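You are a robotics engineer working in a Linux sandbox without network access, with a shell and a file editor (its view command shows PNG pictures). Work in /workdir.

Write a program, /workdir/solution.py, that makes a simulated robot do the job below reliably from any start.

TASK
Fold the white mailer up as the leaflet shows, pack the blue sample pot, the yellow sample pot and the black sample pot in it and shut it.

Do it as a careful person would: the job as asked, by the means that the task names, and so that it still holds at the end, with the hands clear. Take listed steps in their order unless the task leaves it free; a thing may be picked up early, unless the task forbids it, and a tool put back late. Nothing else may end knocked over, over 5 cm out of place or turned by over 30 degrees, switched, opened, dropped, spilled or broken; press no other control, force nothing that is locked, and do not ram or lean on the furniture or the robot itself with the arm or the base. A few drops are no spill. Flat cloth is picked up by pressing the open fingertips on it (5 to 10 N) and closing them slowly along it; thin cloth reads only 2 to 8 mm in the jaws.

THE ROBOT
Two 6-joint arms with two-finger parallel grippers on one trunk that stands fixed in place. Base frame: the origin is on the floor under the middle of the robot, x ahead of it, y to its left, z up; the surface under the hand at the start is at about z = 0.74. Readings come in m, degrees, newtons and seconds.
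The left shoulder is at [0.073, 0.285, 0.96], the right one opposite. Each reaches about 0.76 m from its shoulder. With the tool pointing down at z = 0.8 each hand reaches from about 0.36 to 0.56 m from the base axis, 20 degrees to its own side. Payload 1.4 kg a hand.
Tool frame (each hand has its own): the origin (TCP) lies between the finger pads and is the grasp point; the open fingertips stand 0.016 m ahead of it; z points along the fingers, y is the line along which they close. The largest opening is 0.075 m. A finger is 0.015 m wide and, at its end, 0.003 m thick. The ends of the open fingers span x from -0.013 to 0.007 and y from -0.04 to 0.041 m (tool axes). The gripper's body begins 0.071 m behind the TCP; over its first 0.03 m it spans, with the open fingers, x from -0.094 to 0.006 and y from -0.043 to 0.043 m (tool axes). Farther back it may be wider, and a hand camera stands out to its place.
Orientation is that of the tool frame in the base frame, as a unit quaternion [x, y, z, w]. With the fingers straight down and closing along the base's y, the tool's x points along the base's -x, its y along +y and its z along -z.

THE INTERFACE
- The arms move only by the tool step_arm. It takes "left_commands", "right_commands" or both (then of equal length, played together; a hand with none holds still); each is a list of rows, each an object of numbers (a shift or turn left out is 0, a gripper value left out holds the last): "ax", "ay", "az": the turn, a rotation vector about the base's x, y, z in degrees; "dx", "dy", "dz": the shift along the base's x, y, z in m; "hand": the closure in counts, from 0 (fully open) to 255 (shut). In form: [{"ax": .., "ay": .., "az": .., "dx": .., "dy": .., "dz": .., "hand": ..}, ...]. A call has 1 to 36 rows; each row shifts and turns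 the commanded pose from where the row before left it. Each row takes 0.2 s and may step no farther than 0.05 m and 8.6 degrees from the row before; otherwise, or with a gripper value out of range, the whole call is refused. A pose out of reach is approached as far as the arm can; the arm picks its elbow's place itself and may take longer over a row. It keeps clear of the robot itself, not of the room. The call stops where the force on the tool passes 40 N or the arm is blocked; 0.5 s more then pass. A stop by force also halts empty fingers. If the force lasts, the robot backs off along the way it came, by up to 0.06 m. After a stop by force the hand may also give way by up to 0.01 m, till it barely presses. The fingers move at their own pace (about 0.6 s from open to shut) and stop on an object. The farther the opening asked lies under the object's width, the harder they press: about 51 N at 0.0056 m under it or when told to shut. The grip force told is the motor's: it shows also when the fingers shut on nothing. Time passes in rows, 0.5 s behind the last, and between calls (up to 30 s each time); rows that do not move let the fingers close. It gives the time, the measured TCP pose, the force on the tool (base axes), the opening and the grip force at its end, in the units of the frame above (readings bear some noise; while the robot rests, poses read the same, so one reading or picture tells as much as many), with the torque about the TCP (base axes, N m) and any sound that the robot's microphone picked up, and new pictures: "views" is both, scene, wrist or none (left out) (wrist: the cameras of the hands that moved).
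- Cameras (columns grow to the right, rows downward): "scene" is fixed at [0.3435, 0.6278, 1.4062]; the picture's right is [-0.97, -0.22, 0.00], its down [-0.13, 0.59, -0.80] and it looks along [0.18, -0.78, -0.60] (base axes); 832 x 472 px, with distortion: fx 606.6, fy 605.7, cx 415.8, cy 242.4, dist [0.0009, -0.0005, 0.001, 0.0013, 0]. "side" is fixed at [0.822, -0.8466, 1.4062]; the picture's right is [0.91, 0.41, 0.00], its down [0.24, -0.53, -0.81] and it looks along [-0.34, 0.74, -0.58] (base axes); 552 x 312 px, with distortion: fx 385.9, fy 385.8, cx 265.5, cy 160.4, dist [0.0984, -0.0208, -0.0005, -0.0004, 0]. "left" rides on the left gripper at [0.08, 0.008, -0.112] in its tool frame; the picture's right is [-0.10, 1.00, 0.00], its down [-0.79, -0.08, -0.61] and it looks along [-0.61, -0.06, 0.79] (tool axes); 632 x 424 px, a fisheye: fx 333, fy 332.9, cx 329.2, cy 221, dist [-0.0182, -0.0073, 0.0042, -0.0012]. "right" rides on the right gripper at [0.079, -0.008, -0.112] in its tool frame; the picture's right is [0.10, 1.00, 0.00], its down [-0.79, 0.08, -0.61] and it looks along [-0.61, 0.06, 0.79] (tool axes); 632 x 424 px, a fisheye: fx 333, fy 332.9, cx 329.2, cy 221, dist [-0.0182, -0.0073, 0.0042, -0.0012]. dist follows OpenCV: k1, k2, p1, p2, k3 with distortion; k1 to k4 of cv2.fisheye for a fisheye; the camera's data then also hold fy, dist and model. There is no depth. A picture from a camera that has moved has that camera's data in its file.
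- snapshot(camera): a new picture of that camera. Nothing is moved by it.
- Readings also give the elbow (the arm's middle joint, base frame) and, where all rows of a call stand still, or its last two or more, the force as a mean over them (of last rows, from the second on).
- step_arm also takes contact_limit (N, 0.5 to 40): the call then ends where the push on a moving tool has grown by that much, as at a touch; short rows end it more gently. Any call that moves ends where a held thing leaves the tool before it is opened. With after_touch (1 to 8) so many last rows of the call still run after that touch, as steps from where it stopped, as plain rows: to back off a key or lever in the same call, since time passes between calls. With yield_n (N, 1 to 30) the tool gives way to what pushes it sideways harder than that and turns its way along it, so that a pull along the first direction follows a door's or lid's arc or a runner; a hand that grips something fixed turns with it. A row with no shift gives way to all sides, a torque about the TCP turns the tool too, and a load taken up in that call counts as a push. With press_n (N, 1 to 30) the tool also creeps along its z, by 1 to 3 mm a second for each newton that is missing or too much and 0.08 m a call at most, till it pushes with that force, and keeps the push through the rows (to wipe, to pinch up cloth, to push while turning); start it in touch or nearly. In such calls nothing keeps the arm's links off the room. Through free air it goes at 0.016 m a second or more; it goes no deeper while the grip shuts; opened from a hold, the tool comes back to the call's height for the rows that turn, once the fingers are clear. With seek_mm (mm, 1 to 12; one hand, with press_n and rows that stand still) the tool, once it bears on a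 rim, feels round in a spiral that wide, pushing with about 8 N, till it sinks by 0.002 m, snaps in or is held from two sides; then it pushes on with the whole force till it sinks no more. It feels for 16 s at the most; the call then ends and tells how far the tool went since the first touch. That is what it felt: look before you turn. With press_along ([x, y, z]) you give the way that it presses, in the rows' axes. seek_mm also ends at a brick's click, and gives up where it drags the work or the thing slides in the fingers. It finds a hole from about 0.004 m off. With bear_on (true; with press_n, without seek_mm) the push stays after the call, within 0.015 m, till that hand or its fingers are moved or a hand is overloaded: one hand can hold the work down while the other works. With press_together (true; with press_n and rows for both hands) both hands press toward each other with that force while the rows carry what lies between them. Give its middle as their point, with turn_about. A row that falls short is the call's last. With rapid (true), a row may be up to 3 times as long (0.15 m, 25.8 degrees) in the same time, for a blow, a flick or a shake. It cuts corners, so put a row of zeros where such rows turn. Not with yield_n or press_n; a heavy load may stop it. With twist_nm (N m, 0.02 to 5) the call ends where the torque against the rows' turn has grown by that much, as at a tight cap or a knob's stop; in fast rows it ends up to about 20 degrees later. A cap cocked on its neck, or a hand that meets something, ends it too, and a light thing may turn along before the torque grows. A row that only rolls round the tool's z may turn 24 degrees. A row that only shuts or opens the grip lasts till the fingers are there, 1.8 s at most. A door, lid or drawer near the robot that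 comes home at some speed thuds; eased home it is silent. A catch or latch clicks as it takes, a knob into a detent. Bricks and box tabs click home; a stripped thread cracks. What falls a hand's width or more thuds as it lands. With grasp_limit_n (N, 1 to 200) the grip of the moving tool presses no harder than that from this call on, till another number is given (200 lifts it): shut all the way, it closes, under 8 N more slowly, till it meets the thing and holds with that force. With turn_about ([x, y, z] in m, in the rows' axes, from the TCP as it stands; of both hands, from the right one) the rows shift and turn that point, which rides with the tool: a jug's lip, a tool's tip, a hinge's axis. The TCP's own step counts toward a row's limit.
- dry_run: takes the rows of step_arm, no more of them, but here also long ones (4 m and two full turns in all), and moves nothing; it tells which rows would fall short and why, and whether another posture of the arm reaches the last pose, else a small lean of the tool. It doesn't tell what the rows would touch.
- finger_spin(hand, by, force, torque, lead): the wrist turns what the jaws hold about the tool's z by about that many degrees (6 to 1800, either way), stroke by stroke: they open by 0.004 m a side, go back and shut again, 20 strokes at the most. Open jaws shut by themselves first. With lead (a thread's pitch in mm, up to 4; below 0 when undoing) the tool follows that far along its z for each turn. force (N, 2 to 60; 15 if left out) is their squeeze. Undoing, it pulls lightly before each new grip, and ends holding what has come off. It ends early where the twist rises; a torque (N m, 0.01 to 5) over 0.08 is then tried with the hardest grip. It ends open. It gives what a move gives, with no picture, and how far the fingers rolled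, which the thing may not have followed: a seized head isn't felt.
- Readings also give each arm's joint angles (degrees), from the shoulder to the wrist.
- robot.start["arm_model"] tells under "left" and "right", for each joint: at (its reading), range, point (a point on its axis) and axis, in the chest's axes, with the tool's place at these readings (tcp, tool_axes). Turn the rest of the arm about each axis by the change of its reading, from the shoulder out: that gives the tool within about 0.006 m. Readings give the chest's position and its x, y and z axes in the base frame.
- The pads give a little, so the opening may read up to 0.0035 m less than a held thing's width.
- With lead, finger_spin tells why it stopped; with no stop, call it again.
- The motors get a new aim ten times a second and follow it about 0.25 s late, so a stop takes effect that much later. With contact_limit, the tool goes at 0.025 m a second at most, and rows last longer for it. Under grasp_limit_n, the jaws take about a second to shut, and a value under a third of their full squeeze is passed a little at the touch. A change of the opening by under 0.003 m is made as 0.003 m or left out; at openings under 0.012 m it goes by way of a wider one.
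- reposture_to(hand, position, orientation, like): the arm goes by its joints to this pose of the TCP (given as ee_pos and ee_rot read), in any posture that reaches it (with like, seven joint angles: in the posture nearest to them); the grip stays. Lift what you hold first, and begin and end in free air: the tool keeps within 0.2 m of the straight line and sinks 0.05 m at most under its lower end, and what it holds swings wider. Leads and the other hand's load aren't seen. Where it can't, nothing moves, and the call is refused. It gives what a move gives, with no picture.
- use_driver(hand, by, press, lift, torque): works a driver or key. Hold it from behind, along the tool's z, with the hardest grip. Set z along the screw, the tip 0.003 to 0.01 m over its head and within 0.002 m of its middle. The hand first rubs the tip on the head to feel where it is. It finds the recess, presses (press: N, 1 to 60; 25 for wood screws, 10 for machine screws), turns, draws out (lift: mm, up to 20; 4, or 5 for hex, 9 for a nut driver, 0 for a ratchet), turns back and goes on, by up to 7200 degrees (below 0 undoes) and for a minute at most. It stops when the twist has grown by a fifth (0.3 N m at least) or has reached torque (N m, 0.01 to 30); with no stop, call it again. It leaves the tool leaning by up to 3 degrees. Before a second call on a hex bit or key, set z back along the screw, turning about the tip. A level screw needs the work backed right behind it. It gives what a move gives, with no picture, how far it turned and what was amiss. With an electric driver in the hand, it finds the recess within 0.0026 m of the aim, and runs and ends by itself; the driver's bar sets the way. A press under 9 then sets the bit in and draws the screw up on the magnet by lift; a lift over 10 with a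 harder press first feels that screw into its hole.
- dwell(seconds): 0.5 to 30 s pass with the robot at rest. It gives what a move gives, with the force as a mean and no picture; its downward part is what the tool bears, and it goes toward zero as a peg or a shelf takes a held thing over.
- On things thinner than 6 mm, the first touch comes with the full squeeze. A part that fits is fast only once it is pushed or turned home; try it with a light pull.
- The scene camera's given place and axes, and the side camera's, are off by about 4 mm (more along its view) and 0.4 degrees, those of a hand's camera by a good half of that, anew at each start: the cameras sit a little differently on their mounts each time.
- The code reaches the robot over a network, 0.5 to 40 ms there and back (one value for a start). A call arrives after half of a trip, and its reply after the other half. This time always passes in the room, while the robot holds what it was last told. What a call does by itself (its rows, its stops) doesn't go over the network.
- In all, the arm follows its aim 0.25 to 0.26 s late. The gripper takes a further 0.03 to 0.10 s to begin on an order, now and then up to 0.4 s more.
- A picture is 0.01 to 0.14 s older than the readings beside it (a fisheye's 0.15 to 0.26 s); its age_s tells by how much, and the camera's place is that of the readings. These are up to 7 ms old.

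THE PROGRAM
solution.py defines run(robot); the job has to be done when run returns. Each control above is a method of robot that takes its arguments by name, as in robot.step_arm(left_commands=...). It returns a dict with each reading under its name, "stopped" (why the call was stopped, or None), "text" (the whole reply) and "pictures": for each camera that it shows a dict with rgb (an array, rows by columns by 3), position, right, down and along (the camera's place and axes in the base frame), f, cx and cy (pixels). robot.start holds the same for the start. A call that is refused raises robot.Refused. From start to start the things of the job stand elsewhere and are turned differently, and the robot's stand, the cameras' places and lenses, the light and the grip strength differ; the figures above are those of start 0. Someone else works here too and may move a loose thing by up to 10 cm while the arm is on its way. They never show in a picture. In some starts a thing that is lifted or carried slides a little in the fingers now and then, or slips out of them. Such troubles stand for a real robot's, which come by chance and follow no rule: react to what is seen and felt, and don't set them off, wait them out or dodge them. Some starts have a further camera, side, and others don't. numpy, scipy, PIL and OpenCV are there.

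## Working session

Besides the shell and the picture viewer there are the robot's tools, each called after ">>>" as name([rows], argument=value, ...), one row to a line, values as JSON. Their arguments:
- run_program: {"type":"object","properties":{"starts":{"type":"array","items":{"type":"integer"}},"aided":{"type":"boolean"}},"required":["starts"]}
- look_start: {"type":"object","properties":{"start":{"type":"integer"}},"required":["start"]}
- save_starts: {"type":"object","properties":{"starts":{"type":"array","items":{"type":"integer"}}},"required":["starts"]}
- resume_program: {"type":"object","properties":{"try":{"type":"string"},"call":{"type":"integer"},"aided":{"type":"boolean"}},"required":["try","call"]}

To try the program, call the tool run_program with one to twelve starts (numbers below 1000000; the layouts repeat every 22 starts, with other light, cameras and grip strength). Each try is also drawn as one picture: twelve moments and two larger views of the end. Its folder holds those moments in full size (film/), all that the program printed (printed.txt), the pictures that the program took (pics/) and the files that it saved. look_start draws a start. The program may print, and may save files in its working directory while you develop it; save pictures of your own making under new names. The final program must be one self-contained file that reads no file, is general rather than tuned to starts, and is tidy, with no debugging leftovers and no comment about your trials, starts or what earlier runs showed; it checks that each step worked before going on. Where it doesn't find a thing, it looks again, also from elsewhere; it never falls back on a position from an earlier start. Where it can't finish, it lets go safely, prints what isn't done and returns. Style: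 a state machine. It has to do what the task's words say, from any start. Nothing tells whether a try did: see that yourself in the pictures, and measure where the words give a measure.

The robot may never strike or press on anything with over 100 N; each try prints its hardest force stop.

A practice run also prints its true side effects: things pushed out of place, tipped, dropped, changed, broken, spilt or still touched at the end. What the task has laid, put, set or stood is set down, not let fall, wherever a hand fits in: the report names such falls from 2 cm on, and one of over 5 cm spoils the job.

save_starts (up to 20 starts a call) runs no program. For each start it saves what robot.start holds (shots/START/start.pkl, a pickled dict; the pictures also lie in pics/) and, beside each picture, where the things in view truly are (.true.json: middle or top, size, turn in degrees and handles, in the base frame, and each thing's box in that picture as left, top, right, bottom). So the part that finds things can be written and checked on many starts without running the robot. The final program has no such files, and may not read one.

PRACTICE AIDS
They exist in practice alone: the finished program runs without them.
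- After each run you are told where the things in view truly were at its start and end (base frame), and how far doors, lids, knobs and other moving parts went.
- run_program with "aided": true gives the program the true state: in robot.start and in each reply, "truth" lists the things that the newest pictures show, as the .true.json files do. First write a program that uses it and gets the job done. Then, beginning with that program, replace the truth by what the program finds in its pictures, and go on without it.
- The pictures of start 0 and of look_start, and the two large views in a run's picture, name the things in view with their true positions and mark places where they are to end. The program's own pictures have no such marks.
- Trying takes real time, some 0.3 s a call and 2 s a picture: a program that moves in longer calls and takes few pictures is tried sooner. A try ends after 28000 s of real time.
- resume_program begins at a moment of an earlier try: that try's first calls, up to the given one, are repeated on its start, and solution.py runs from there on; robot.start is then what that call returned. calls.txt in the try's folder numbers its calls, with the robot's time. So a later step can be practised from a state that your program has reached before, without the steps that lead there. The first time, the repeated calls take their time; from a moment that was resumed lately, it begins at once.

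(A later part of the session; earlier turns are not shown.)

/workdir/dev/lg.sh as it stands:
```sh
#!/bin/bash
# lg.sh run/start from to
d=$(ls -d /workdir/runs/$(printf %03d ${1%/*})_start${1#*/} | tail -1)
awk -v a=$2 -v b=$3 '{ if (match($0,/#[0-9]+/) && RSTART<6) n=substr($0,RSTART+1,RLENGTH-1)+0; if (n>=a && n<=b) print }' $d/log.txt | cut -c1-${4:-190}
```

```bash
cd /workdir; wc -l src/*; cat src/p4_job.py | sed -n 1,420p
```

```text
  249 src/p1_geometry.py
  264 src/p2_vision.py
  337 src/p3_robot.py
 1020 src/p4_job.py
 1870 total
# ---------------------------------------------------------------- places on the mailer

class Cut:
    """An upright plane across a hinge, with u outward from the origin and z up from the table.

    The jaws close along u. A hand leans outward by lean; finger is 1 for the outer fingertip,
    -1 for the inner one and 0 for the middle, with the fingers gap apart.
    """

    def __init__(self, box, origin, outward, heading, pitch=0):
        self.frame = box @ Frame((*origin, 0), rz(outward))
        self.heading, self.pitch = heading - outward, pitch

    def lever(self, finger, gap):
        return TIP + [0, np.sign(tool(self.heading)[0, 1]) * finger * gap / 2, 0]

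    def way(self, point, lean, finger=0, gap=0, jaws=None, push=None, pitch=None):
        axes = ry(lean) @ tool(self.heading, self.pitch if pitch is None else pitch)
        push = None if push is None else (push[0], 0, push[1])
        return way(self.frame, (point[0], 0, point[1]), axes, jaws, push,
                   lever=self.lever(finger, gap))

    def locate(self, pose, finger=0, gap=0):
        return (self.frame.inv() @ pose @ self.lever(finger, gap))[::2]


def on_flap(angle, radius):
    """In a cut, the point of a flap at that radius from its hinge."""
    return polar(angle, radius) + [0, CARD / 2]


def on_inner_wall(outer, top, inner, radius, below):
    """In a cut, a point of the inner wall, or below its outer face, for these hinge angles."""
    slope = outer + top + inner
    return (on_flap(outer, 63) + polar(outer + top, 6.9) + polar(slope, radius)
            + polar(slope - 90, below))


LID_HINGE = np.array([61.5, 0.0, 64.5])
UPRIGHT_LID = Mailer(Frame(), {'back wall': 90}).frames()['lid']


def lowered(box, angle):
    """The mailer's frame, turned along with a lid that is lowered from upright by the angle."""
    return box @ Frame(LID_HINGE - ry(-angle) @ LID_HINGE, ry(-angle))


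def under(lid):
    """The mailer's frame below such a turned one."""
    return on_table(*(lid @ LID_HINGE - rz(lid.yaw) @ LID_HINGE)[:2], lid.yaw)


def astride_lid(lid, hand, x, y, gap, jaws=None, push=None, up=68, pitch=72):
    """A hand that comes from its side of the lid, with its front fingertip at x and y."""
    m = SIDE[hand]
    axes = tool(-90 * m, pitch)
    lever = TIP - [0, np.sign(axes[0, 1]) * gap / 2, 0]
    push = None if push is None else (push[0], m * push[1], 0)
    return way(lid, (x, m * y, LID_HINGE[2] + up), axes, jaws, push, lever=lever)


def nearer_hand(point):
    return 'left' if point[1] > 0 else 'right'


def azimuth(hand, point):
    return np.degrees(np.arctan2(point[1] - 285 * SIDE[hand], point[0] - 70))


def stretch(points):
    """How far points on the table are from the nearer shoulder."""
    return np.hypot(points[..., 0] - 70, abs(points[..., 1]) - 285)


def span(pitch):
    """The stretch at which a hand with that pitch still takes a pot with ease."""
    return 468 + 4.1 * pitch


# ---------------------------------------------------------------- the job

GRASP = np.array([-5.5, 0.0, 6.0])  # where a pot's cap sits between the pads
CAP = 18.0  # the height of that point on a standing pot
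TILT = 9  # at which a pot may be set down
EASY_ELBOW = 62  # a straighter arm is unsteady
FULL = 200  # no limit on the squeeze
SETTLE = 6  # seconds in which a held crease takes its set
MIDDLE = (55, 0, 0)  # of the flat blank
HOME = on_table(392, 0, 0)  # where the tray is finished and packed
LIFT = 48  # of a pot that is carried over the table
BERTHS = {'blue': (22, 29, 4, 42), 'yellow': (22, -29, -4, 42), 'black': (-20, 0, 0, 20)}

# For the right hand, mirrored for the left: x, y, height, heading, pitch and roll.
CALIBRATION = [(300, -190, 140, 60, -10, 0), (390, -70, 110, 40, 5, 0), (320, -40, 70, 90, 25, -15),
               (310, 0, 90, 10, 10, 20), (390, 10, 60, 115, 25, -15), (450, -30, 70, 60, 30, 0),
               (500, -110, 60, 20, 25, -20), (510, -100, 90, 100, 10, -25),
               (410, -190, 55, 90, 20, 0), (350, -150, 100, 70, -15, 10),
               (410, -170, 60, 10, 15, 20), (440, -80, 60, 125, 15, -20),
               (350, -80, 70, -15, 0, 0)]

# For the left hand, mirrored for the right: x, y, heading and pitch.
OVERLOOKS = [(330, 260, 60, 12), (410, 330, 5, 28), (345, 300, -20, 5), (410, 250, -15, 28),
             (410, 380, 20, 28)]

# Places on the flat blank where a fingertip can press to slide it.
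SPOTS = np.array([(x, m * y, 0) for m in (1, -1) for x, y in (
    (0, 60), (-35, 125), (35, 125), (0, 190), (-92, 55), (-92, 115), (93, 55), (93, 115),
    (150, 50), (215, 50), (195, 105), (268, 40))] + [(0, 0, 0), (93, 0, 0), (185, 0, 0)], float)


class Job:
    """A state machine: each state is a method that gives the name of the next state."""
    VISITS = 10

    def __init__(self, robot):
        self.bot = Bot(robot)
        self.state = 'survey'
        self.visits = Counter()
        self.mailer = self.table = self.carrying = None
        self.pots, self.lid_in, self.packed, self.latched = {}, {}, [], []
        self.first = self.hand = 'right'
        self.holding, self.rolled, self.fast, self.put_in = set(), set(), set(), set()

    def run(self):
        while self.state != 'done':
            self.visits[self.state, self.hand] += 1
            if self.visits[self.state, self.hand] > self.VISITS:
                raise Stuck('it kept failing')
            try:
                self.state = getattr(self, self.state)()
            except Setback as setback:
                print(f'{self.state}: {setback}')
                self.let_go()

    # ------------------------------------------------------------ looking

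    @property
    def box(self):
        return on_table(*self.mailer.pose.p[:2], self.mailer.pose.yaw)

    @property
    def lid(self):
        return self.mailer.frames()['lid'] @ UPRIGHT_LID.inv()

    def angle(self, hinge):
        return self.mailer.angles[hinge]

    def lies_at(self, goal, shift, turn):
        error = self.box.twist_to(goal)
        return np.linalg.norm(error[:3]) < shift and abs(np.degrees(error[5])) < turn

    def expect(self, angles=None, pose=None):
        self.mailer = self.mailer.changed(pose, angles)

    def park(self, *hands):
        self.bot.both({hand: [way(WORLD, (330, 360 * SIDE[hand], 160), tool(0, 15), OPEN)]
                       for hand in hands}, step=45, turn=8.4)
        self.bot.check_in(hands)

    def overlook(self, x, y, heading, pitch):
        """Pictures of the whole table, with each hand over its side."""
        self.bot.both({hand: [way(WORLD, (x, m * y, 190), tool(m * heading, pitch), OPEN), PAUSE]
                       for hand, m in SIDE.items()}, step=45, turn=8.4)
        return [self.bot.picture(camera) for camera in (*HANDS, 'scene')]

    def viewpoint(self, hand, place, higher=0):
        """A pose from which the hand's camera sees that place past the fingers."""
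        heading = -60 * SIDE[hand]
        x, y = place[:2] - polar(heading, 170 + higher)
        return way(WORLD, (np.clip(x, 260, 430), y, 190 + higher), tool(heading, 28), OPEN)

    def fit(self, pictures, mailer, doubts):
        """How well the hands' pictures bear out the mailer that fits best, and that mailer."""
        loose = np.array([15, 15, 0.3, 0.003, 0.003, 0.15])
        if self.holding:
            loose[2:5] = 2, 0.03, 0.03
        slack = {name: 4.0 for name in set(HINGES) - self.fast if abs(mailer.angles[name]) > 5}
        slack |= dict.fromkeys(doubts, 8.0)
        mailer = refine(pictures, mailer, loose, slack, (16, 10, 6, 4, 2))[0]
        for hinge, (low, high) in doubts.items():
            mailer = scan(pictures, mailer, hinge, low, high)
        mailer = refine(pictures, mailer, loose, slack, (5, 4, 3, 2, 2))[0]
        return support(pictures[:2], mailer)[0], mailer

    def look(self, doubts=None, still=()):
        """Finds the mailer anew; doubts gives the ranges of the hinges that may stand anyhow.

        Hands that hold the mailer or are named in still take their pictures where they are.
        """
        free = [hand for hand in HANDS if hand not in self.holding and hand not in still]
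        expected = self.mailer.changed(self.box)
        doubts = {name: ends for name, ends in (doubts or {}).items() if name not in self.fast}
        for higher in (0, 40, 80):
            if free:
                self.bot.both({hand: [self.viewpoint(hand, self.box.p, higher), PAUSE]
                               for hand in free}, step=45, turn=8.4)
            pictures = [self.bot.picture(hand) for hand in HANDS]
            self.bot.check_in([*free, *still])
            share, mailer = self.fit(pictures, expected, doubts)
            if share < 0.63:
                more = pictures + [self.bot.picture('scene')]
                moved = search(more, expected, 120 + 2 * higher, 30 + 2 * higher, 10)
                share, mailer = max((share, mailer), self.fit(more, moved, doubts),
                                    key=lambda fit: fit[0])
            least = 0.52
            if share < least:
                # Walls that were let go half folded may have sprung anywhere.
                walls = {name: (max(angle - 39, 0), angle + 39)
                         for name, angle in mailer.angles.items()
                         if 'wall' in name and angle > 5 and name not in self.fast}
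                least, (share, mailer) = 0.62, self.fit(pictures, mailer, walls | doubts)
            if share > least:
                self.mailer = mailer
                return pictures
        raise Setback('the mailer was not found')

    def find_packed(self):
        """Looks which of the pots that were put in the tray do stand in it."""
        pictures = self.look()
        points = grid(-90, 90, -115, 115, 1.5, POT_HEIGHT + CARD) - WORLD.p
        free, points = (abs(points[..., :2]) < [45, 70]).all(-1), self.box @ points
        self.packed = []
        for colour in POTS:
            place, score = find_pot(pictures, colour, points, 1.5, free)
            if colour in self.put_in and score > 0.19:
                self.packed.append(colour)
                free &= np.linalg.norm(points[..., :2] - place, axis=-1) > 32

    def find_pots(self):
        """Finds the pots that are not packed yet, and the table with what else stands on it."""
        points = grid(150, 800, -650, 650, 2.5, POT_HEIGHT)
        inside = (abs(self.box.inv() @ points)[..., :2] < [70, 100]).all(-1)
        pictures = self.overlook(*OVERLOOKS[0])
        for pose in OVERLOOKS[1:]:
            pictures += self.overlook(*pose)
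            table = self.table or Table(pictures, self.mailer, ())
            allowed = (table.value(table.inside, points) > 5) & (stretch(points) < 700) & ~inside
            found = {colour: find_pot(pictures, colour, points, 2.5, allowed)
                     for colour in POTS if colour not in self.packed}
            self.pots = {colour: place for colour, (place, score) in found.items() if score > 0.2}
            if all(score > 0.4 for _, score in found.values()):
                break
        if len(self.pots) < len(found):
            raise Setback('a pot was not found')
        self.table = self.table or Table(pictures, self.mailer, self.pots.values())

    # ------------------------------------------------------------ handling

    def release(self, hand, back=75):
        """Opens a hand where it is and draws it back along its fingers."""
        pose = self.bot.pose(hand)
        self.bot.move(hand, Way(pose, min(self.bot.width(hand) + 26, OPEN)), PAUSE,
                      Way(pose @ Frame((0, 0, -back))), squeeze=FULL)
        self.holding.discard(hand)

    def let_go(self):
        """Frees both hands, one that steadies the mailer last, and takes them clear of it."""
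        for hand in sorted(HANDS, key=lambda hand: hand in self.holding):
            for _ in range(2):
                try:
                    if hand == self.carrying:
                        self.carrying, pose = None, self.bot.pose(hand)
                        self.bot.move(hand, way(WORLD, (*(pose @ GRASP)[:2], CAP + CARD), pose.R,
                                                lever=GRASP), step=10)
                    self.release(hand, 60)
                    pose = self.bot.pose(hand)
                    self.bot.move(hand, Way(Frame((*pose.p[:2], max(pose.p[2], TABLE + 140)),
                                                  pose.R)))
                    self.park(hand)
                    self.bot.anchor(hand)
                    break
                except Setback as setback:
                    print(f'letting go: {setback}')
        self.holding.clear()

    def grip_card(self, hand, what, squeeze=FULL, layers=1):
        if not 0.8 < self.bot.grip(hand, squeeze) < 4 * layers + 2:
            raise Setback(f'the {what} is not in the jaws')

    def bearing(self, hand, place, least):
        """A heading, and the lowest pitch from least on, at which a hand takes a pot with ease."""
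        best, most = None, 20
        for pitch in range(least, 52, 3):
            for heading in azimuth(hand, place) + np.array([0, 30, -30, 60, -60]):
                target = way(WORLD, (*place, 50), tool(heading, pitch), lever=GRASP)
                bend = self.bot.elbow(hand, target)
                if bend > EASY_ELBOW:
                    return heading, pitch
                if bend > most:
                    best, most = (heading, pitch), bend
        if best is None:
            raise Setback('a pot is out of reach')
        return best

    def pick(self, hand, colour, least):
        """Takes a pot, after a look from just above it. Gives the hand's pitch."""
        place = self.pots.pop(colour)

        def grasp(height, back=0, steeper=0, opening=None, step=None):
            return way(WORLD, (*(place - polar(heading, back)), height),
                       tool(heading, pitch - steeper), opening, step=step, lever=GRASP)

        for _ in range(4):
            heading, pitch = self.bearing(hand, place, least)
            # A pitched hand has its camera low, so it looks from higher up.
            height, steeper = 85 + 2 * max(pitch - 25, 0), max(pitch - 39, 0)
            self.bot.move(hand, grasp(height, 20 + 3 * steeper, steeper, OPEN), *[PAUSE] * 5,
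                          squeeze=FULL)
            points = grid(*place[0] + [-130, 130], *place[1] + [-130, 130], 1.5, POT_HEIGHT)
            before, (place, score) = place, find_pot([self.bot.picture(hand)], colour, points, 1.5)
            if score < 0.2:
                raise Setback(f'the {colour} pot is not where it was seen')
            if np.linalg.norm(place - before) < 20:
                break
        self.bot.move(hand, grasp(55), grasp(CAP, step=12))
        if not 20 < self.bot.grip(hand, 25) < 47:
            raise Setback(f'the {colour} pot is not in the jaws')
        self.carrying = hand
        return pitch

    def carry(self, hand, *ways):
        self.bot.move(hand, *ways)
        if self.bot.width(hand) < 20:
            self.carrying = None
            raise Setback('the pot slipped out')

    def slide(self, path):
        """Slides the flat blank along a list of poses, as far as two fingertips can follow it."""
        spots = np.array([pose @ SPOTS for pose in path])
        on_top = (self.table.value(self.table.inside, spots) > 20) & (spots[..., 0] > 300)
        left, right = (on_top & (spots[..., 1] * m > -100)
                       & (np.linalg.norm(spots[..., :2] - [70, 285 * m], axis=2) < 490)
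                       for m in (1, -1))
        apart = spots[:, :, None, 1] - spots[:, None, :, 1] > 140
        lasts = np.cumprod(left[:, :, None] & right[:, None] & apart, 0).sum(0)
        spans = np.minimum(np.linalg.norm(SPOTS[:, None] - SPOTS, axis=2), 300)
        pair = np.unravel_index(np.argmax(lasts + spans / 400), lasts.shape)
        last = lasts[pair] - 1
        if last < 1:
            raise Stuck('the blank is out of reach')

        def touch(hand, k, height=0, push=None):
            place = spots[k, pair[HANDS.index(hand)], :2]
            axes = tool(-15 * SIDE[hand], np.interp(place[0], [300, 380], [3, 15]))
            return way(WORLD, (*place, CARD + height), axes, 0, push)

        def miss(hand, k):
            return (touch(hand, k).pose @ TIP - self.bot.pose(hand) @ TIP) * [1, 1, 0]

        down = (0, 0, -5)
        self.bot.both({hand: [touch(hand, 0, 60), touch(hand, 0, 11)] for hand in HANDS})
        self.bot.both({hand: [touch(hand, 0), touch(hand, 0, 0, down)] for hand in HANDS}, step=5)
        start = {hand: miss(hand, 0) for hand in HANDS}
        self.bot.both({hand: [touch(hand, k, 0, down) for k in range(1, last + 1)]
                       for hand in HANDS})
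        for _ in range(2):
            lag = {hand: miss(hand, last) - start[hand] for hand in HANDS}
            if max(map(np.linalg.norm, lag.values())) > 4:
                self.bot.both({hand: [Way(Frame(lag[hand]) @ self.bot.aim(hand))]
                               for hand in HANDS}, step=8)
        self.bot.both({hand: [Way(self.bot.pose(hand)), touch(hand, last, 15),
                              touch(hand, last, 70)] for hand in HANDS}, step=20)
        self.expect(pose=path[last])

    def prise(self, hand, cut, length, angle):
        """Pins a flat flap's hinge under one finger, hooks its edge with the other and rolls up."""
        edge = polar(angle, length)[0] + 4
        u, lean, down = max(edge - OPEN, -8), 4 if angle < 3 else 0, (0, -20)
        gap = edge - u
        self.bot.move(hand, cut.way((u, 75), 2, -1, gap, gap), cut.way((u, 13), 2, -1, gap))
        self.bot.move(hand, cut.way((u, CARD), lean, -1, gap),
                      cut.way((u, CARD), lean, -1, gap, push=down), step=6)
        gap = self.bot.grip(hand, 12)
        pin = (cut.locate(self.bot.pose(hand), -1, gap)[0], CARD)
        for roll, turn, squeeze in ((15, 2.5, 7), (36, 5, 12)):
            pitch = roll / 3.6
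            self.bot.move(hand, jaws(0), cut.way(pin, -roll, -1, gap, None, down, pitch),
                          turn=turn, squeeze=squeeze)
            gap = self.bot.width(hand)
            if gap < length - 7:
                break
        self.bot.move(hand, cut.way(pin, -roll, -1, gap, OPEN, down, pitch),
                      cut.way(pin, -0.7 * roll, -1, OPEN, None, (0, -10), pitch),
                      cut.way((pin[0], 8), -0.5 * roll, -1, OPEN, pitch=pitch),
                      cut.way((pin[0], 45), 0, -1, OPEN), PAUSE, squeeze=FULL)

    def bend(self, hand, cut, length, angle, to, rest, pitch, hold):
        """Takes a raised flap by its faces, bends it over and lets it spring back to rest."""
        cut.pitch, gap = pitch, 28
        lean = min(50, 90 - angle)
        along, across = polar(90 - lean), polar(180 - lean)
        edge = on_flap(angle, length) + polar(angle - 90, CARD / 2) - 2 * across
        lowest = 4.5 + 5.5 * np.sin(np.radians(pitch)) * along[1]
        depth = min((edge[1] - lowest) / along[1], length - 20)
        self.bot.move(hand, cut.way(edge + 22 * along + [0, 15], lean, 1, gap, gap),
                      cut.way(edge + 12 * along, lean, 1, gap))
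        self.bot.move(hand, cut.way(edge - depth * along, lean, 1, gap), step=8)
        self.bot.move(hand, *[
            cut.way(on_flap(angle + (90 - lean - angle) * share, length) - depth * along
                    + (1 - share) * across * gap / 2, lean, jaws=gap)
            for share, gap in ((0, 18), (0.15, 10), (0.4, 3), (0.7, 0), (1, 0), (1, 0))],
            squeeze=FULL)
        if self.bot.width(hand) < 0.8:
            raise Setback('the flap is not in the jaws')
        radius = length - depth
        for start, end, lag, press, more in ((90 - lean, 90, 5, 5, 0),
                                             (90, to, (to - 90) / 5, 7, 5)):
            self.bot.move(hand, *[
                cut.way(on_flap(a, radius), 90 - a - lag * share, push=(0, -press),
                        pitch=pitch + more)
                for share in np.linspace(0.2, 1, 5) for a in [start + (end - start) * share]],
                turn=5)
        if hold:
            self.bot.wait(hold)
        self.bot.move(hand, *[cut.way(on_flap(a, radius), 90 - a)
                              for a in np.linspace(to, rest, 4)[1:]], jaws(24), PAUSE)
        clear = on_flap(rest, length + 25)
        self.bot.move(hand, cut.way(clear, 90 - rest), cut.way(clear + [0, 30], 0))

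    def crease(self, hinge, hand, place, length, to, enough, pitch, hold):
```

```bash
cd /workdir; cat src/p4_job.py | sed -n 420,760p
```

```text
    def crease(self, hinge, hand, place, length, to, enough, pitch, hold):
        """Creases a flap that starts flat on the table, till it rests at enough degrees."""
        rest = (0.647 if hold else 0.57) * (to - 12)
        self.look({hinge: (0, 100)})
        for _ in range(7):
            angle, cut = self.angle(hinge), Cut(self.box, *place)
            if angle >= enough:
                return
            if angle < 17:
                self.prise(hand, cut, length, max(angle, 0))
                self.expect({hinge: angle + 10})
                self.look({hinge: (0, 45)}, still=[hand])
            else:
                self.park(OTHER[hand])
                self.bend(hand, cut, length, angle, to, rest, pitch, hold)
                self.expect({hinge: rest})
                self.look({hinge: (0, 110)})
        raise Setback(f'the {hinge} does not stay up')

    def at_front_wall(self, box, hand, height, opening=None, push=None, step=None):
        m = SIDE[hand]
        return way(box, (-61.5, 62 * m, height), tool(-90 * m, 30), opening, push, step)

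    def hold_front_wall(self, hand):
        if hand not in self.holding:
            self.bot.move(hand, self.at_front_wall(self.box, hand, 110, 34),
                          self.at_front_wall(self.box, hand, 38, step=15))
            self.grip_card(hand, 'front wall')
            self.holding.add(hand)

    def hold_side_wall(self, hand):
        """Holds the mailer down by a finished side."""
        def at(back=0, opening=None, push=None, step=None):
            x, z = np.array([25, 28]) + polar(132, back)
            return way(self.box, (x, 89.8 * SIDE[hand], z), tool(0, 42), opening, push, step)

        self.bot.move(hand, at(85, 35), at(step=15))
        self.grip_card(hand, 'side wall', 40, layers=3)
        self.holding.add(hand)
        self.bot.move(hand, at(push=(0, 0, -9)), step=10)

    def held_lid(self, hand):
        return self.bot.pose(hand) @ self.lid_in[hand]

    def grip_lid(self, hand):
        self.grip_card(hand, 'lid', layers=3)
        lid = self.held_lid(OTHER[hand]) if OTHER[hand] in self.holding else self.lid
        self.lid_in[hand] = self.bot.pose(hand).inv() @ lid
        self.holding.add(hand)
        self.bot.relax(hand)

    def bend_wing(self, hand):
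        """Takes a flat wing by its faces and bends it in, while the other hand holds the lid."""
        m, lid = SIDE[hand], self.held_lid(OTHER[hand])
        start = max(self.angle(hand + ' wing'), 0)

        def at(angle, radius=32, opening=None, step=None):
            x, y = np.array([61.5, 82]) + polar(90 + angle, radius)
            height = LID_HINGE[2] + 66 + (radius - 32) / np.tan(np.radians(66))
            return way(lid, (x, m * y, height), tool(m * (angle - 90), 66), opening, step=step)

        self.bot.move(hand, at(start, 100, 28), at(start, step=20))
        self.grip_card(hand, 'wing', 20)
        self.bot.move(hand, *[at(angle) for angle in np.linspace(start, 108, 9)[1:]], turn=6)
        self.bot.move(hand, at(91), at(73), at(56), jaws(24), PAUSE, at(56, 90), squeeze=FULL)

    def pinch_wings(self, lid, *hands):
        """Sweeps bent wings flat on the lid with a fingertip, and keeps hold of wing and lid."""
        def sweep(*stages, **options):
            self.bot.both({hand: [astride_lid(lid, hand, x, y, gap, gap * (gap > 4), (0, -push))
                                  for x, y, gap, push in stages] + [PAUSE] for hand in hands},
                          **options)

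        sweep((48, 168, 24, 0), (48, 165, 64, 0), (48, 122, 64, 0), squeeze=FULL)
        sweep((39, 105, 64, 0), (34, 92, 64, 0.8), (32, 82, 60, 2.2), (33, 71, 52, 3.2),
              (35, 60, 42, 4), (38, 52, 28, 4), (43, 48, 20, 3.5), (48, 46, 14, 2.5), step=7)
        sweep((57, 46, 4, 1.5), step=6, squeeze=10)
        for hand in hands:
            self.expect({hand + ' wing': 172})
            self.grip_lid(hand)

    def swing_lid(self, box, angle):
        """Turns the lid that the right hand holds about its hinge."""
        grip = self.lid_in['right'].inv()
        self.bot.move('right', *[Way(lowered(box, shut) @ grip)
                                 for shut in np.linspace(self.angle('lid'), angle, 7)[1:]], turn=4)
        self.expect({'lid': angle}, box)

    def leave_lid(self, hand, x=42.5, gap=26):
        """Opens a hand on the lid, with its front finger at x, and draws it out sideways."""
        lid = self.held_lid(hand)
        y = abs((lid.inv() @ self.bot.pose(hand) @ TIP)[1])
        self.bot.move(hand, astride_lid(lid, hand, x, y, gap, gap), PAUSE,
                      astride_lid(lid, hand, x, 110, gap)._replace(step=12),
                      astride_lid(lid, hand, x, 150, gap, up=85, pitch=55), squeeze=FULL)
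        self.holding.discard(hand)

    def workplace(self, y, x=380):
        return on_table(min(x, self.table.far - 315), y, 0)

    def sweep(self):
        """The poses by which the flat blank gets sideways, keeping short of what stands behind."""
        m = 1 if wrap(self.box.yaw) > 0 else -1
        goal = on_table(min(400, self.table.far - 255), -90 * m, 90 * m)
        path = [self.box.toward(goal, share, MIDDLE) for share in np.linspace(0, 1, 11)]
        limit = max(self.table.far - 20, (self.box @ OUTLINE)[:, 0].max())
        return [Frame((min(limit - (pose @ OUTLINE)[:, 0].max(), 0), 0, 0)) @ pose for pose in path]

    def out_of_the_way(self, points, colour, margin=0):
        """Where a pot is clear of the blank and the hands at work, and within reach for packing."""
        x, y = points[..., 0] - margin, abs(points[..., 1]) - margin
        clear = (x > 370) & (y > np.interp(x, [460, 480, 530, 560], [405, 345, 345, 300]))
        for pose in self.sweep():
            flat = pose.inv() @ points
            clear &= ~np.any([within(panel, flat, 40 + margin) for panel in PANELS.values()], 0)
        return clear & (stretch(points) < span(BERTHS[colour][3]) - margin)

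    # ------------------------------------------------------------ states

    def survey(self):
        """Finds the flat blank."""
        self.park(*HANDS)
        pictures = [self.bot.picture('scene')]
        for pose in [None] + OVERLOOKS:
            pictures += self.overlook(*pose) if pose else []
            mailer = search(pictures, Mailer(on_table(440, 30, 0)), 256, 180, 16)
            self.mailer = refine(pictures, mailer, [30, 30, 0.1, 0.001, 0.001, 0.2], {},
                                 (24, 16, 10, 6, 4, 2, 2))[0]
            share, count = support(pictures, self.mailer)
            if share > 0.6 and count > 150:
                self.expect(dict.fromkeys(HINGES, 0.0), self.box)
                return 'calibrate'
        raise Stuck('the mailer was not found')

    def calibrate(self):
        """Learns where the hands truly are from their cameras' views of the blank."""
        fixed = [0.01] * 3 + [1e-4] * 3
        for hand in HANDS:
            arm, m, good = self.bot.arms[hand], -SIDE[hand], 0
            arm.forget()
            targets = [way(WORLD, (x, m * y, z), tool(m * heading, pitch, m * roll), OPEN * (k % 2))
                       for k, (x, y, z, heading, pitch, roll) in enumerate(CALIBRATION)]
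            views = [self.viewpoint(hand, np.array([390, 90 * m * k])) for k in (-1, 0, 1)]
            for target in views + targets:
                self.bot.move(hand, target, PAUSE, PAUSE)
                picture = self.bot.picture(hand)
                for reaches in ((12, 8, 5, 3, 2, 2), (45, 30, 30, 20, 12, 8, 5, 3, 2, 2)):
                    mailer, twists, remaining = refine([picture], self.mailer, fixed,
                                                       dict.fromkeys(HINGES, 0.3), reaches)
                    share, count = support([picture], mailer)
                    if share > 0.85 and count > 40:
                        arm.learn(self.bot.camera_effects(hand), twists[0], remaining[0])
                        good += 1
                        break
            self.park(hand)
            if good < 7:
                return 'survey'
        before = self.box
        self.look()
        return 'clear_pots' if self.lies_at(before, 4, 1.2) else 'survey'

    def clear_pots(self):
        """Sets aside one pot that stands where the blank or the hands will pass."""
        self.find_pots()
        for colour in sorted(self.pots, key=lambda colour: self.pots[colour][0]):
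            place = self.pots[colour]
            if self.out_of_the_way(np.r_[place, TABLE], colour):
                continue
            points = Table.POINTS
            good = (self.out_of_the_way(points, colour, 12) & (self.table.room > 35)
                    & (points[..., 1] * place[1] > 0) & (stretch(points) < span(15)))
            for other in self.pots.keys() - {colour}:
                good &= np.linalg.norm(points[..., :2] - self.pots[other], axis=-1) > 78
            if not good.any():
                continue
            goal = min(points[good][:, :2], key=lambda p: np.hypot(p[0] - 585, abs(p[1]) - 395))
            hand = nearer_hand(place)
            heading, pitch = self.bearing(hand, goal, 15)
            axes = tool(heading, max(pitch, self.pick(hand, colour, max(pitch - TILT, 15))))

            def over(height, step=None):
                return way(WORLD, (*goal, CAP + height), axes, step=step, lever=GRASP)

            self.carry(hand, Way(Frame((0, 0, LIFT)) @ self.bot.pose(hand)), over(LIFT))
            self.carry(hand, over(-1, step=10))
            self.carrying = None
            self.bot.move(hand, jaws(OPEN), PAUSE, over(80), squeeze=FULL)
            return 'clear_pots'
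        return 'turn_blank'

    def turn_blank(self):
        """Slides the blank sideways on, so that one hand reaches each of its ends."""
        self.look()
        path = self.sweep()
        if not self.lies_at(path[-1], 18, 7):
            self.slide(path)
            return 'turn_blank'
        self.first = self.hand = 'right' if self.box.yaw > 0 else 'left'
        return 'raise_front_wall'

    def raise_front_wall(self):
        m = -SIDE[self.first]
        self.crease('front wall', self.first, ((-61.5, 35 * m), 180, -90 * m), 62.8,
                    to=143, enough=78, pitch=20, hold=SETTLE)
        return 'face_mailer'

    def face_mailer(self):
        """Tows the mailer round by its front wall till that faces the robot."""
        hand, m, box = self.first, -SIDE[self.first], self.box
        goal = self.workplace(-75 * m) @ Frame(R=rz(3 * m))
        if self.lies_at(goal, 25, 9):
            return 'fold_back_ear'
        corner = np.array([-61.5, -70 * m, 38])

        def at(pose, height=0, opening=None, step=None):
            return way(pose, corner + [0, 0, height], tool(-90 * m), opening, step=step)

        self.park(OTHER[hand])
        self.bot.move(hand, at(box, 70, 40), at(box, step=15))
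        self.grip_card(hand, 'front wall')
        self.bot.move(hand, *[at(box.toward(goal, share, corner))
                              for share in np.linspace(0, 1, 7)[1:]], step=15, turn=5)
        self.bot.move(hand, jaws(30), PAUSE, at(goal, 70))
        self.expect(pose=goal)
        self.look()
        return 'face_mailer'

    def fold_back_ear(self):
        m = SIDE[self.hand]
        self.crease(self.hand + ' back ear', self.hand, ((88, 90 * m), 90 * m, 0), 56,
                    to=143, enough=76, pitch=23, hold=SETTLE)
        return 'fold_front_ear'

    def fold_front_ear(self):
        hand, m, hinge = self.hand, SIDE[self.hand], self.hand + ' front ear'
        if self.visits['fold_front_ear', hand] > 1:
            self.look({hinge: (0, 110)})
        start, box = self.angle(hinge) + 8, self.box
        if start > 86:
            return 'crease_side_flap'

        def at(angle, height=34, opening=None, behind=0):
            place = np.array([-61.5, 90 * m]) + polar(m * (90 - angle + behind), 36)
            axes = tool(m * (90 - angle), np.interp(angle, [60, 150], [0, 25]))
            return way(box, (*place, height), axes, opening)

        self.hold_front_wall(OTHER[hand])
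        self.bot.move(hand, at(start, 110, 40, 18), at(start, behind=18)._replace(step=15))
        self.bot.move(hand, at(start, opening=0), PAUSE, PAUSE, squeeze=FULL)
        if self.bot.width(hand) < 0.8:
            raise Setback('the ear is not in the jaws')
        self.bot.move(hand, *[at(angle) for angle in np.linspace(start, 150, 12)[1:]])
        self.bot.wait(SETTLE)
        self.bot.move(hand, *[at(angle) for angle in np.linspace(150, 86, 5)[1:]],
                      jaws(24), PAUSE, at(86, 110))
        self.expect({hinge: 86})
        return 'fold_front_ear'

    def crease_side_flap(self):
        """Tips the mailer to get a finger under a side flap, and breaks that one's creases."""
        hand, holder, m = self.hand, OTHER[self.hand], SIDE[self.hand]
        outer, top = hand + ' outer wall', hand + ' wall top'
        if self.visits['crease_side_flap', hand] > 1:
            self.look({outer: (0, 75), top: (0, 60)})
        if self.angle(outer) > 30:
            return 'shift_mailer'
        self.hold_front_wall(holder)
        box = self.box
        cut = Cut(box, (-35, 93.2 * m), 90 * m, 0, 10)

        def push(outer, top, inner, lean, force=0, radius=32):
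            return cut.way(on_inner_wall(outer, top, inner, radius, 4), lean,
                           push=polar(outer + top + inner + 90, force))

        def wall(height, push=None, step=None):
            return self.at_front_wall(box, holder, height, push=push, step=step)

        self.bot.both({hand: [cut.way((150, 110), 30, jaws=0), cut.way((152, 30), 50),
                              cut.way((146, 9), 50)], holder: [wall(74, step=8)]})
        self.bot.move(hand, cut.way((116, 8), 50), step=10)
        self.bot.both({hand: [push(angle, 0, 0, 50, 0, radius)
                              for angle, radius in ((8, 42), (14, 38), (20, 34), (26, 32))],
                       holder: [wall(62), wall(50), wall(38), wall(38, (0, 0, -11))]})
        self.bot.move(hand, push(40, 5, 4, 50, 1), push(55, 6, 5, 42, 1), push(72, 6, 5, 32, 1),
                      push(90, 7, 6, 22, 2), step=12)
        for angles, force in (((20, 12), 4), ((40, 10), 4), ((62, 9), 3)):
            self.bot.move(hand, push(90, *angles, 20, force), step=6)
        self.bot.move(hand, push(85, 40, 0, 20), push(65, 30, 0, 30), push(45, 25, 0, 35),
                      push(25, 25, 0, 35, radius=42), cut.way((185, 130), 30))
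        self.bot.move(holder, wall(38))
        self.expect({outer: 46, top: 20})
        self.park(hand)
        return 'crease_side_flap'

    def shift_mailer(self):
        """Tows the mailer over to the other hand's side, or to the middle when both are done."""
        holder, m, last = OTHER[self.hand], -SIDE[self.hand], self.hand != self.first
        goal = self.workplace(15 * m, 370) if last else self.workplace(90 * m)
        self.hold_front_wall(holder)
        self.park(self.hand)
        self.bot.move(holder, self.at_front_wall(goal, holder, 38), step=15)
        self.bot.move(holder, jaws(30), PAUSE, self.at_front_wall(goal, holder, 110))
        self.holding.clear()
        self.expect(pose=goal)
        self.hand = holder
        return 'raise_back_wall' if last else 'fold_back_ear'

    def raise_back_wall(self):
        """Raises the back wall by its ears, hand over hand, and holds it upright."""
        self.look({'back wall': (0, 90)})
        box, start = self.box, max(self.angle('back wall'), 0)
        first, holder = self.hand, OTHER[self.hand]

        def ear(hand, angle, pitch, opening=None, back=0, press=0, splay=0, step=None):
            x, z = on_flap(angle, 27) + polar(angle + 90, 34) + polar(90 + pitch, back)
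            corner = box @ Frame((61.5, 90 * SIDE[hand], 0), rz(-splay * SIDE[hand]))
            return way(corner, (x, 0, z), tool(0, pitch), opening, (0, 0, -press), step)

        def take(hand, angle, pitch):
            self.bot.move(hand, ear(hand, angle, pitch + 9, 35, 80),
                          ear(hand, angle, pitch, step=15))
            self.grip_card(hand, 'ear')
            self.holding.add(hand)

        if start < 40:
            self.park(holder)
            take(first, start, start)
            self.bot.move(first, *[ear(first, angle, angle, press=2)
                                   for angle in np.linspace(start, 44, 5)[1:]], turn=5)
            start = 44
        take(holder, start, start - 47)
        if first in self.holding:
            self.bot.move(first, jaws(30), PAUSE, ear(first, 44, 35, back=70))
            self.holding.discard(first)
        self.park(first)
        path = []
        # The ear ends splayed, which leaves room for the other wrist.
        for share, press, splay in ((0.25, 3, 0), (0.5, 4, 0), (0.75, 6, 3), (1, 10, 5)):
            angle, box = start + (92 - start) * share, self.box.toward(HOME, share)
            path.append(ear(holder, angle, min(angle - 47, 42), press=press, splay=splay))
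        self.bot.move(holder, *path, turn=5)
```

```bash
cd /workdir; cat src/p4_job.py | sed -n 760,1020p; dev/lg.sh 105/97 285 336 260
```

```text
        self.bot.move(holder, *path, turn=5)
        self.expect({'back wall': 90}, HOME)
        return 'roll_side'

    def roll_side(self):
        """Rolls a side flap over the ears and down inside, and stays astride it."""
        hand, m = self.hand, SIDE[self.hand]
        if not self.holding:
            if not self.latched:
                return 'raise_back_wall'
            self.look()
            self.hold_side_wall(OTHER[hand])
        self.look({'back wall': (45, 93)} | {side + ' outer wall': (12, 90) for side in HANDS})
        if self.angle('back wall') < 78:
            raise Setback('the back wall is not upright')
        self.bot.clicks = 0
        cut = Cut(self.box, (-24, 93.2 * m), 90 * m, 0, 20)

        def push(outer, top, inner, lean, gap=0, force=0):
            point = on_inner_wall(outer, top, inner, 35, CARD / 2 if gap else 4)
            return cut.way(point, lean, -1, gap, gap, polar(outer + top + inner + 90, force))

        if hand in self.rolled:
            # The flap has sprung back curled: stand it up between the open jaws.
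            self.bot.move(hand, cut.way((64, 120), 0, 1, OPEN, OPEN), cut.way((64, 52), 0, 1, OPEN),
                          squeeze=FULL)
            self.bot.move(hand, cut.way((2, 52), 0, 1, OPEN), cut.way((2, 56), 25, 1, OPEN),
                          cut.way((2, 56), 25, 1, 44, 44), step=10, turn=5)
        else:
            below = np.clip(self.angle(hand + ' outer wall') - 12, 8, 28)
            self.bot.move(hand, cut.way((185, 130), 35, jaws=0), push(below, 25, 0, 40),
                          squeeze=FULL)
            self.bot.move(hand, push(45, 28, 0, 40), push(65, 32, 2, 35), push(88, 40, 4, 30, 0, 1),
                          step=12)
            self.bot.move(hand, push(90, 58, 8, 12, 40, 1.5), push(90, 88, 10, 0, 64, 2),
                          push(90, 95, 25, 0, 60, 3), step=6, turn=4)
        self.rolled.add(hand)
        self.expect({hand + ' wall top': 50, hand + ' inner wall': 62})
        self.bot.move(hand, push(90, 95, 42, 0, 44, 2), step=6, turn=4)
        self.bot.move(hand, *[cut.way((8, z), 0, 1, gap, gap, (0, -3))
                              for z, gap in ((24, 40), (7, 38))], step=6)
        if cut.locate(self.bot.pose(hand))[1] > 35:
            raise Setback('the inner wall does not go down')
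        self.bot.move(hand, *[cut.way((u, z), 0, 1, gap, gap) for u, z, gap in (
            (4, 8, 30), (2, 12, 24), (2.5, 18, 16))], PAUSE, step=6)
        return 'latch_side'

    def latch_side(self):
        """Pinches the double wall and drags it down till both tabs click."""
        hand, m = self.hand, SIDE[self.hand]
        if not self.holding:
            return 'roll_side'
        cut = Cut(self.box, (-24, 93.2 * m), 90 * m, 0, 20)
        for squeeze in (11, 14, 8, 18, 6):
            self.bot.grip(hand, squeeze)
            u, z = cut.locate(self.bot.pose(hand))
            # Rocking makes the outer pad slip, so that the inner one draws the tabs down.
            self.bot.move(hand, *[
                cut.way((u, z - drop), 0, push=(0, -press), pitch=pitch)
                for drop, press, pitch in ((5, 10, 20), (8, 15, 13), (10, 16, 21), (11, 16, 14))],
                step=5, turn=3)
            self.bot.move(hand, cut.way((u, cut.locate(self.bot.pose(hand))[1] + 4), 0))
            if self.bot.clicks >= 2:
                break
            self.bot.move(hand, jaws(14), PAUSE, cut.way((u, 28), 0), squeeze=FULL)
        self.bot.move(hand, jaws(26), PAUSE, cut.way((u, 110), 0), squeeze=FULL)
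        if self.bot.clicks < 2:
            raise Setback('the tabs did not click home')
        angles = {hand + ' outer wall': 90, hand + ' wall top': 85, hand + ' inner wall': 95,
                  hand + ' front ear': 90, hand + ' back ear': 90,
                  'front wall': 90, 'back wall': 90}
        self.expect(angles)
        self.fast |= angles.keys()
        self.latched.append(hand)
        self.park(hand)
        self.release(OTHER[hand])
        self.hand = OTHER[hand]
        return 'roll_side' if len(self.latched) < 2 else 'pack_pots'

    def pack_pots(self):
        """Puts the next pot in."""
        self.find_packed()
        if len(self.packed) == len(POTS):
            return 'take_lid'
        colour = next(colour for colour in POTS if colour not in self.packed)
        if colour not in self.pots:
            self.find_pots()
        self.park(*HANDS)
        hand, (x, y, heading, pitch) = nearer_hand(self.pots[colour]), BERTHS[colour]
        pitch = max(pitch, self.pick(hand, colour, pitch) - TILT)

        def at(height, y=y, back=0, step=None):
            return way(self.box, (x - back, y, CAP + CARD + height), tool(heading, pitch),
                       step=step, lever=GRASP)

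        beside = 240 * SIDE[hand]
        self.carry(hand, Way(Frame((0, 0, LIFT)) @ self.bot.pose(hand)), at(LIFT, beside, 10))
        self.put_in.add(colour)
        # High enough for a pot that has slid down to the fingertips.
        self.carry(hand, at(100, 0.8 * beside, 10), PAUSE, at(100, back=8))
        self.carry(hand, at(30, back=4, step=15))
        self.carry(hand, at(8, back=3, step=8), at(-1, step=4))
        self.carrying = None
        self.bot.move(hand, jaws(50), PAUSE, at(30, back=2, step=10), at(78, back=4),
                      at(100, back=30), squeeze=FULL)
        return 'pack_pots'

    def bring_home(self):
        """Tows a tray that has strayed back to where both hands reach its lid."""
        box, hand = self.box, OTHER[nearer_hand(self.box.p)]

        def at(pose, height=40, opening=None, step=None):
            return way(pose, (-61.5, 30 * SIDE[hand], height), tool(-90 * SIDE[hand], 30), opening,
                       step=step)

        self.park(*HANDS)
        self.bot.move(hand, at(box, 110, 30), at(box, step=15))
        self.grip_card(hand, 'front wall')
        self.bot.move(hand, at(box.toward(HOME, 0.5)), at(HOME), step=12, turn=4)
        self.bot.move(hand, jaws(26), PAUSE, at(HOME, 110))
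        self.expect(pose=HOME)
        return 'pack_pots'

    def take_lid(self):
        """Takes hold of the lid with the right hand."""
        self.look({'lid': (-15, min(self.angle('lid') + 30, 90)), 'right wing': (0, 110),
                   'left wing': (0, 110)})
        lid = self.lid
        if self.angle('lid') > 66:
            return 'shut_lid'
        if self.angle('lid') < 15 and not self.lies_at(HOME, 45, 15):
            return 'bring_home'
        self.park(*HANDS)
        if self.angle('right wing') > 25:
            self.pinch_wings(lid, *HANDS)
            return 'check_wings'
        self.bot.move('right', astride_lid(lid, 'right', 46.5, 175, 30, 30, up=90),
                      astride_lid(lid, 'right', 46.5, 145, 30),
                      astride_lid(lid, 'right', 46.5, 64, 30)._replace(step=20))
        self.grip_lid('right')
        return 'fold_wings'

    def fold_wings(self):
        """Folds each wing while the other hand holds the lid."""
        if not self.holding:
            return 'take_lid'
        for hand in HANDS:
            if hand in self.holding:
                self.leave_lid(hand)
            if self.angle(hand + ' wing') < 25:
                self.bend_wing(hand)
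            self.pinch_wings(self.held_lid(OTHER[hand]), hand)
        return 'check_wings'

    def check_wings(self):
        """Leaves the lid to the right hand, and sees that both wings are folded."""
        if not self.holding:
            return 'take_lid'
        # A deeper or higher grip would stand in the tuck flap's way.
        grip = astride_lid(self.held_lid('left'), 'right', 51, 62, 14, up=66)
        self.bot.move('right', jaws(14), PAUSE, grip, PAUSE, step=8, squeeze=FULL)
        self.bot.make_up('right', grip)
        self.grip_lid('right')
        self.leave_lid('left')
        self.swing_lid(under(self.held_lid('right')), 0)
        self.expect({'left wing': 103})
        self.look({'right wing': (0, 175), 'left wing': (0, 115)})
        self.lid_in['right'] = self.bot.pose('right').inv() @ self.lid
        if self.angle('right wing') > 150 and self.angle('left wing') > 88:
            return 'tuck_in'
        self.park('left')
        return 'fold_wings'

    def tuck_in(self):
        """Lowers the lid, bends the tuck flap behind the front wall and lets the wall keep it."""
        if not self.holding:
            return 'take_lid'
        box, bias = on_table(440, 50, 12), np.zeros(3)
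        grip = self.lid_in['right'].inv()

        def on_tuck_flap(lid, angle, off=3, radius=34):
            x, z = np.array([61.5, 184]) + polar(90 + angle, radius) + polar(angle, off)
            return lid @ (x, -35, z)

        def stage(shut, angle, pitch, force=0, off=3, radius=34):
            lid = lowered(box, shut)
            point, pose = on_tuck_flap(lid, angle, off, radius), lid @ grip
            push = -force * lid.R @ np.insert(polar(angle), 1, 0)
            brace = -(push @ box.R[:, 0]) * box.R[:, 0]
            return (way(Frame(), point + bias, box.R @ tool(0, pitch), 0, push),
                    Way(pose, force=brace, lever=pose.inv() @ point))

        def advance(*stages):
            left, right = zip(*[stage(*values) for values in stages])
            self.bot.both({'left': left, 'right': right}, step=12)
            error = (on_tuck_flap(self.held_lid('right'), stages[-1][1])
                     - self.bot.pose('left') @ TIP)
            bias[:] += error - (error @ box.R[:, 1]) * box.R[:, 1]
            if np.linalg.norm(bias) > 45:
                raise Setback('the tuck flap does not bend')

        self.park('left')
        self.bot.move('right', *[Way(lowered(self.box.toward(box, share), self.angle('lid')) @ grip)
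                                 for share in (0.33, 0.67, 1)], step=12)
        self.swing_lid(box, 58)
        self.expect({'tuck flap': 45})
        self.bot.move('left', way(box, (-70, 140, 190), tool(0, 10), 0),
                      stage(57, 0, 10, off=30)[0], stage(57, 0, 10)[0]._replace(step=10))
        advance((57, 20, 12, 1.2), (57, 40, 15, 2))
        advance((57, 60, 20, 2.6), (57, 80, 30, 3.3), (57, 100, 40, 4.5))
        for _ in range(2):
            advance((57, 125, 50, 5))
        advance((63, 125, 50, 5), (69, 121, 50, 5))
        bias[:] = 0
        advance((70, 100, 50, 1), (70, 95, 50, 0, 18, 29))
        self.expect({'lid': 69, 'tuck flap': 103}, under(self.held_lid('right')))
        return 'shut_lid'

    def shut_lid(self):
        """Takes the lid over with a fingertip and presses it home."""
        box = self.box

        def on_lid(shut, off=0, press=0, step=None):
            return way(Frame(), lowered(box, shut) @ (63 + off, 0, LID_HINGE[2] + 98),
                       box.R @ tool(0, 15), 0, (0, 0, -press), step)

        if self.holding:
            self.bot.move('left', way(box, (-75, 0, 125), tool(0, 30)), on_lid(70, 15),
                          on_lid(70, press=1.5, step=6))
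            self.leave_lid('right', 49, 36)
        else:
            self.bot.move('left', on_lid(self.angle('lid'), 50), on_lid(self.angle('lid'), 10))
        self.bot.move('left', *[on_lid(shut, press=2) for shut in (75, 80, 85)],
                      on_lid(90, press=8), step=5)
        self.bot.wait(SETTLE)
        self.bot.move('left', on_lid(90), on_lid(90, 20), on_lid(90, 70), step=10)
        self.expect({'lid': 90, 'tuck flap': 90, 'left wing': 100, 'right wing': 100})
        return 'check'

    def check(self):
        """Sees that the lid stays down with the wings inside, and presses it again if in doubt."""
        self.bot.wait(SETTLE)
        self.look({'lid': (30, 93), 'left wing': (-36, 102), 'right wing': (-36, 102)})
        self.park(*HANDS)
        if self.angle('lid') < 66:
            self.expect({'tuck flap': 55})
            return 'take_lid'
        if min(self.angle(hand + ' wing') for hand in HANDS) < 0:
            raise Stuck('a wing has stayed outside')
        enough = 86 if self.visits['check', self.hand] == 1 else 79
        return 'done' if self.angle('lid') > enough else 'shut_lid'


def run(robot):
    job = Job(robot)
    try:
        job.run()
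        print('The mailer is folded, packed and shut.')
    except (Stuck, robot.Refused) as reason:
        print(f'Not done, from the step {job.state} on: {reason}.')
        job.let_go()
   #285 l(-36 278 130) o(1 10 -30.6) e(-2 -0 -1) F(-2 -2 -1) w0.0
   #286 r(-62 -67 39) o(90 29 0.7) e(-2 -4 2) F(-3 -3 1) w2.6
   #287 l(-54 263 161) o(-0 15 -0.2) e(0 1 1) F(3 0 0) w75.0
#287 t=515 real=723 == crease_side_flap left
   #288 l(-83 152 190) o(-60 28 -0.2) e(0 3 0) F(-0 -1 -0) w75.0
  #290 look (387 97 0) moved(0 -2 -0) sup 0.87 err[-1.9 -0.2  0.2] low 48/47 lwt 18/17
#290 t=517 real=730 == shift_mailer left
   #291 l(-57 264 162) o(-1 15 -0.4) e(-2 0 2) F(-2 -1 -0) w75.0
   #292 r(-73 -168 39) o(90 31 -1.1) e(7 5 0) F(-1 1 1) w2.6
   #293 r(-80 -172 106) o(90 30 -0.2) e(-1 1 -4) F(-1 -0 -2) w29.7
#293 t=524 real=739 == raise_back_wall right
   #294 l(-86 152 191) o(-59 28 -0.2) e(-1 4 1) F(-1 -0 -0) w75.0 r(-86 -143 185) o(61 28 -0.1) e(-1 3 -5) F(1 1 -1) w75.0
  #296 look (377 -7 1) moved(7 8 1) sup 0.90 err[-0.7  0.9  0.6] bw 0/-0
   #297 l(-44 368 161) o(-1 15 -0.1) e(-0 0 1) F(-5 -2 -1) w75.0
   #298 r(84 -92 32) o(0 -1 -1.2) e(-4 -2 -3) F(0 0 1) w35.0
   #299 r(98 -88 43) o(0 2 0.1) e(10 2 6) F(12 3 4) w1.8
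   #300 r(99 -74 96) o(-0 55 5.2) e(52 22 51) F(0 -1 9) w1.8
   #301 l(57 92 47) o(0 -2 0.1) e(-0 2 3) F(3 -0 -0) w35.0
   #302 l(56 90 47) o(-0 -2 -0.4) e(-1 0 3) F(-1 0 -1) w2.2
   #303 r(18 -95 98) o(-0 35 -0.6) e(0 -4 -4) F(-3 -2 -2) w29.7
   #304 r(-52 -353 158) o(-1 15 -0.8) e(-1 -1 -2) F(-4 3 -2) w75.0
   #305 l(49 91 36) o(-6 44 -1.5) e(49 -33 51) F(-6 0 19) w2.2
#305 t=548 real=767 == roll_side right
   #306 r(-85 -153 187) o(59 28 -0.1) e(-1 -4 -2) F(0 -1 1) w75.0
  #308 look (388 -9 -2) moved(-4 -9 -2) sup 0.79 err[-1.  1. -0.] bw 64/63 lbe 93/85 low 45/45 row 42/43
roll_side: the back wall is not upright
   #309 r(-87 -171 237) o(61 27 -0.4) e(3 -1 -4) F(-2 2 -3) w75.0
   #310 r(-86 -171 236) o(61 27 -0.6) e(1 -0 -1) F(-1 0 0) w75.0
   #311 r(-48 -349 158) o(2 15 0.1) e(-1 2 -2) F(2 0 1) w75.0
  #312 anchor right 
   #313 l(-6 98 80) o(-4 44 -2.0) e(-0 1 -0) F(5 -2 -2) w28.2
   #314 l(-7 101 125) o(-4 44 -2.1) e(-1 2 -4) F(3 -5 -2) w28.2
   #315 l(-69 369 162) o(2 15 0.3) e(-1 1 2) F(-1 -2 -2) w74.8
  #316 anchor left 
#316 t=561 real=786 == roll_side right
#316 t=561 real=786 == raise_back_wall right
   #317 l(-92 147 189) o(-58 28 -0.3) e(-3 2 -1) F(-2 0 -1) w74.8 r(-82 -153 187) o(61 28 0.2) e(-2 -3 -3) F(-2 -2 -2) w75.0
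   #321 l(-112 179 227) o(-58 28 0.0) e(-1 0 -3) F(1 -1 -0) w74.8 r(-99 -184 228) o(62 28 -0.2) e(1 0 -2) F(-2 -0 -3) w75.0
   #325 l(-132 213 267) o(-58 28 0.0) e(-0 0 -3) F(-1 -2 -1) w74.8 r(-118 -220 268) o(61 28 -0.2) e(1 -0 -2) F(2 1 2) w75.0
raise_back_wall: the mailer was not found
   #329 l(-145 236 318) o(-58 27 0.4) e(1 -0 -3) F(-2 0 -4) w74.8
   #330 l(-144 236 317) o(-58 28 0.4) e(1 0 -1) F(-1 1 -1) w74.8
   #331 l(-69 367 163) o(1 15 -0.3) e(0 -0 3) F(-3 -0 -1) w74.8
  #332 anchor left 
   #333 r(-130 -240 325) o(57 31 -7.1) e(2 2 -1) F(1 -1 -0) w75.0
   #334 r(-130 -240 326) o(57 31 -7.1) e(0 0 0) F(-0 -0 -1) w75.0
   #335 r(-50 -349 162) o(2 15 0.2) e(-3 3 2) F(-4 3 -1) w75.0
  #336 anchor right 
#336 t=621 real=880 == raise_back_wall right
```

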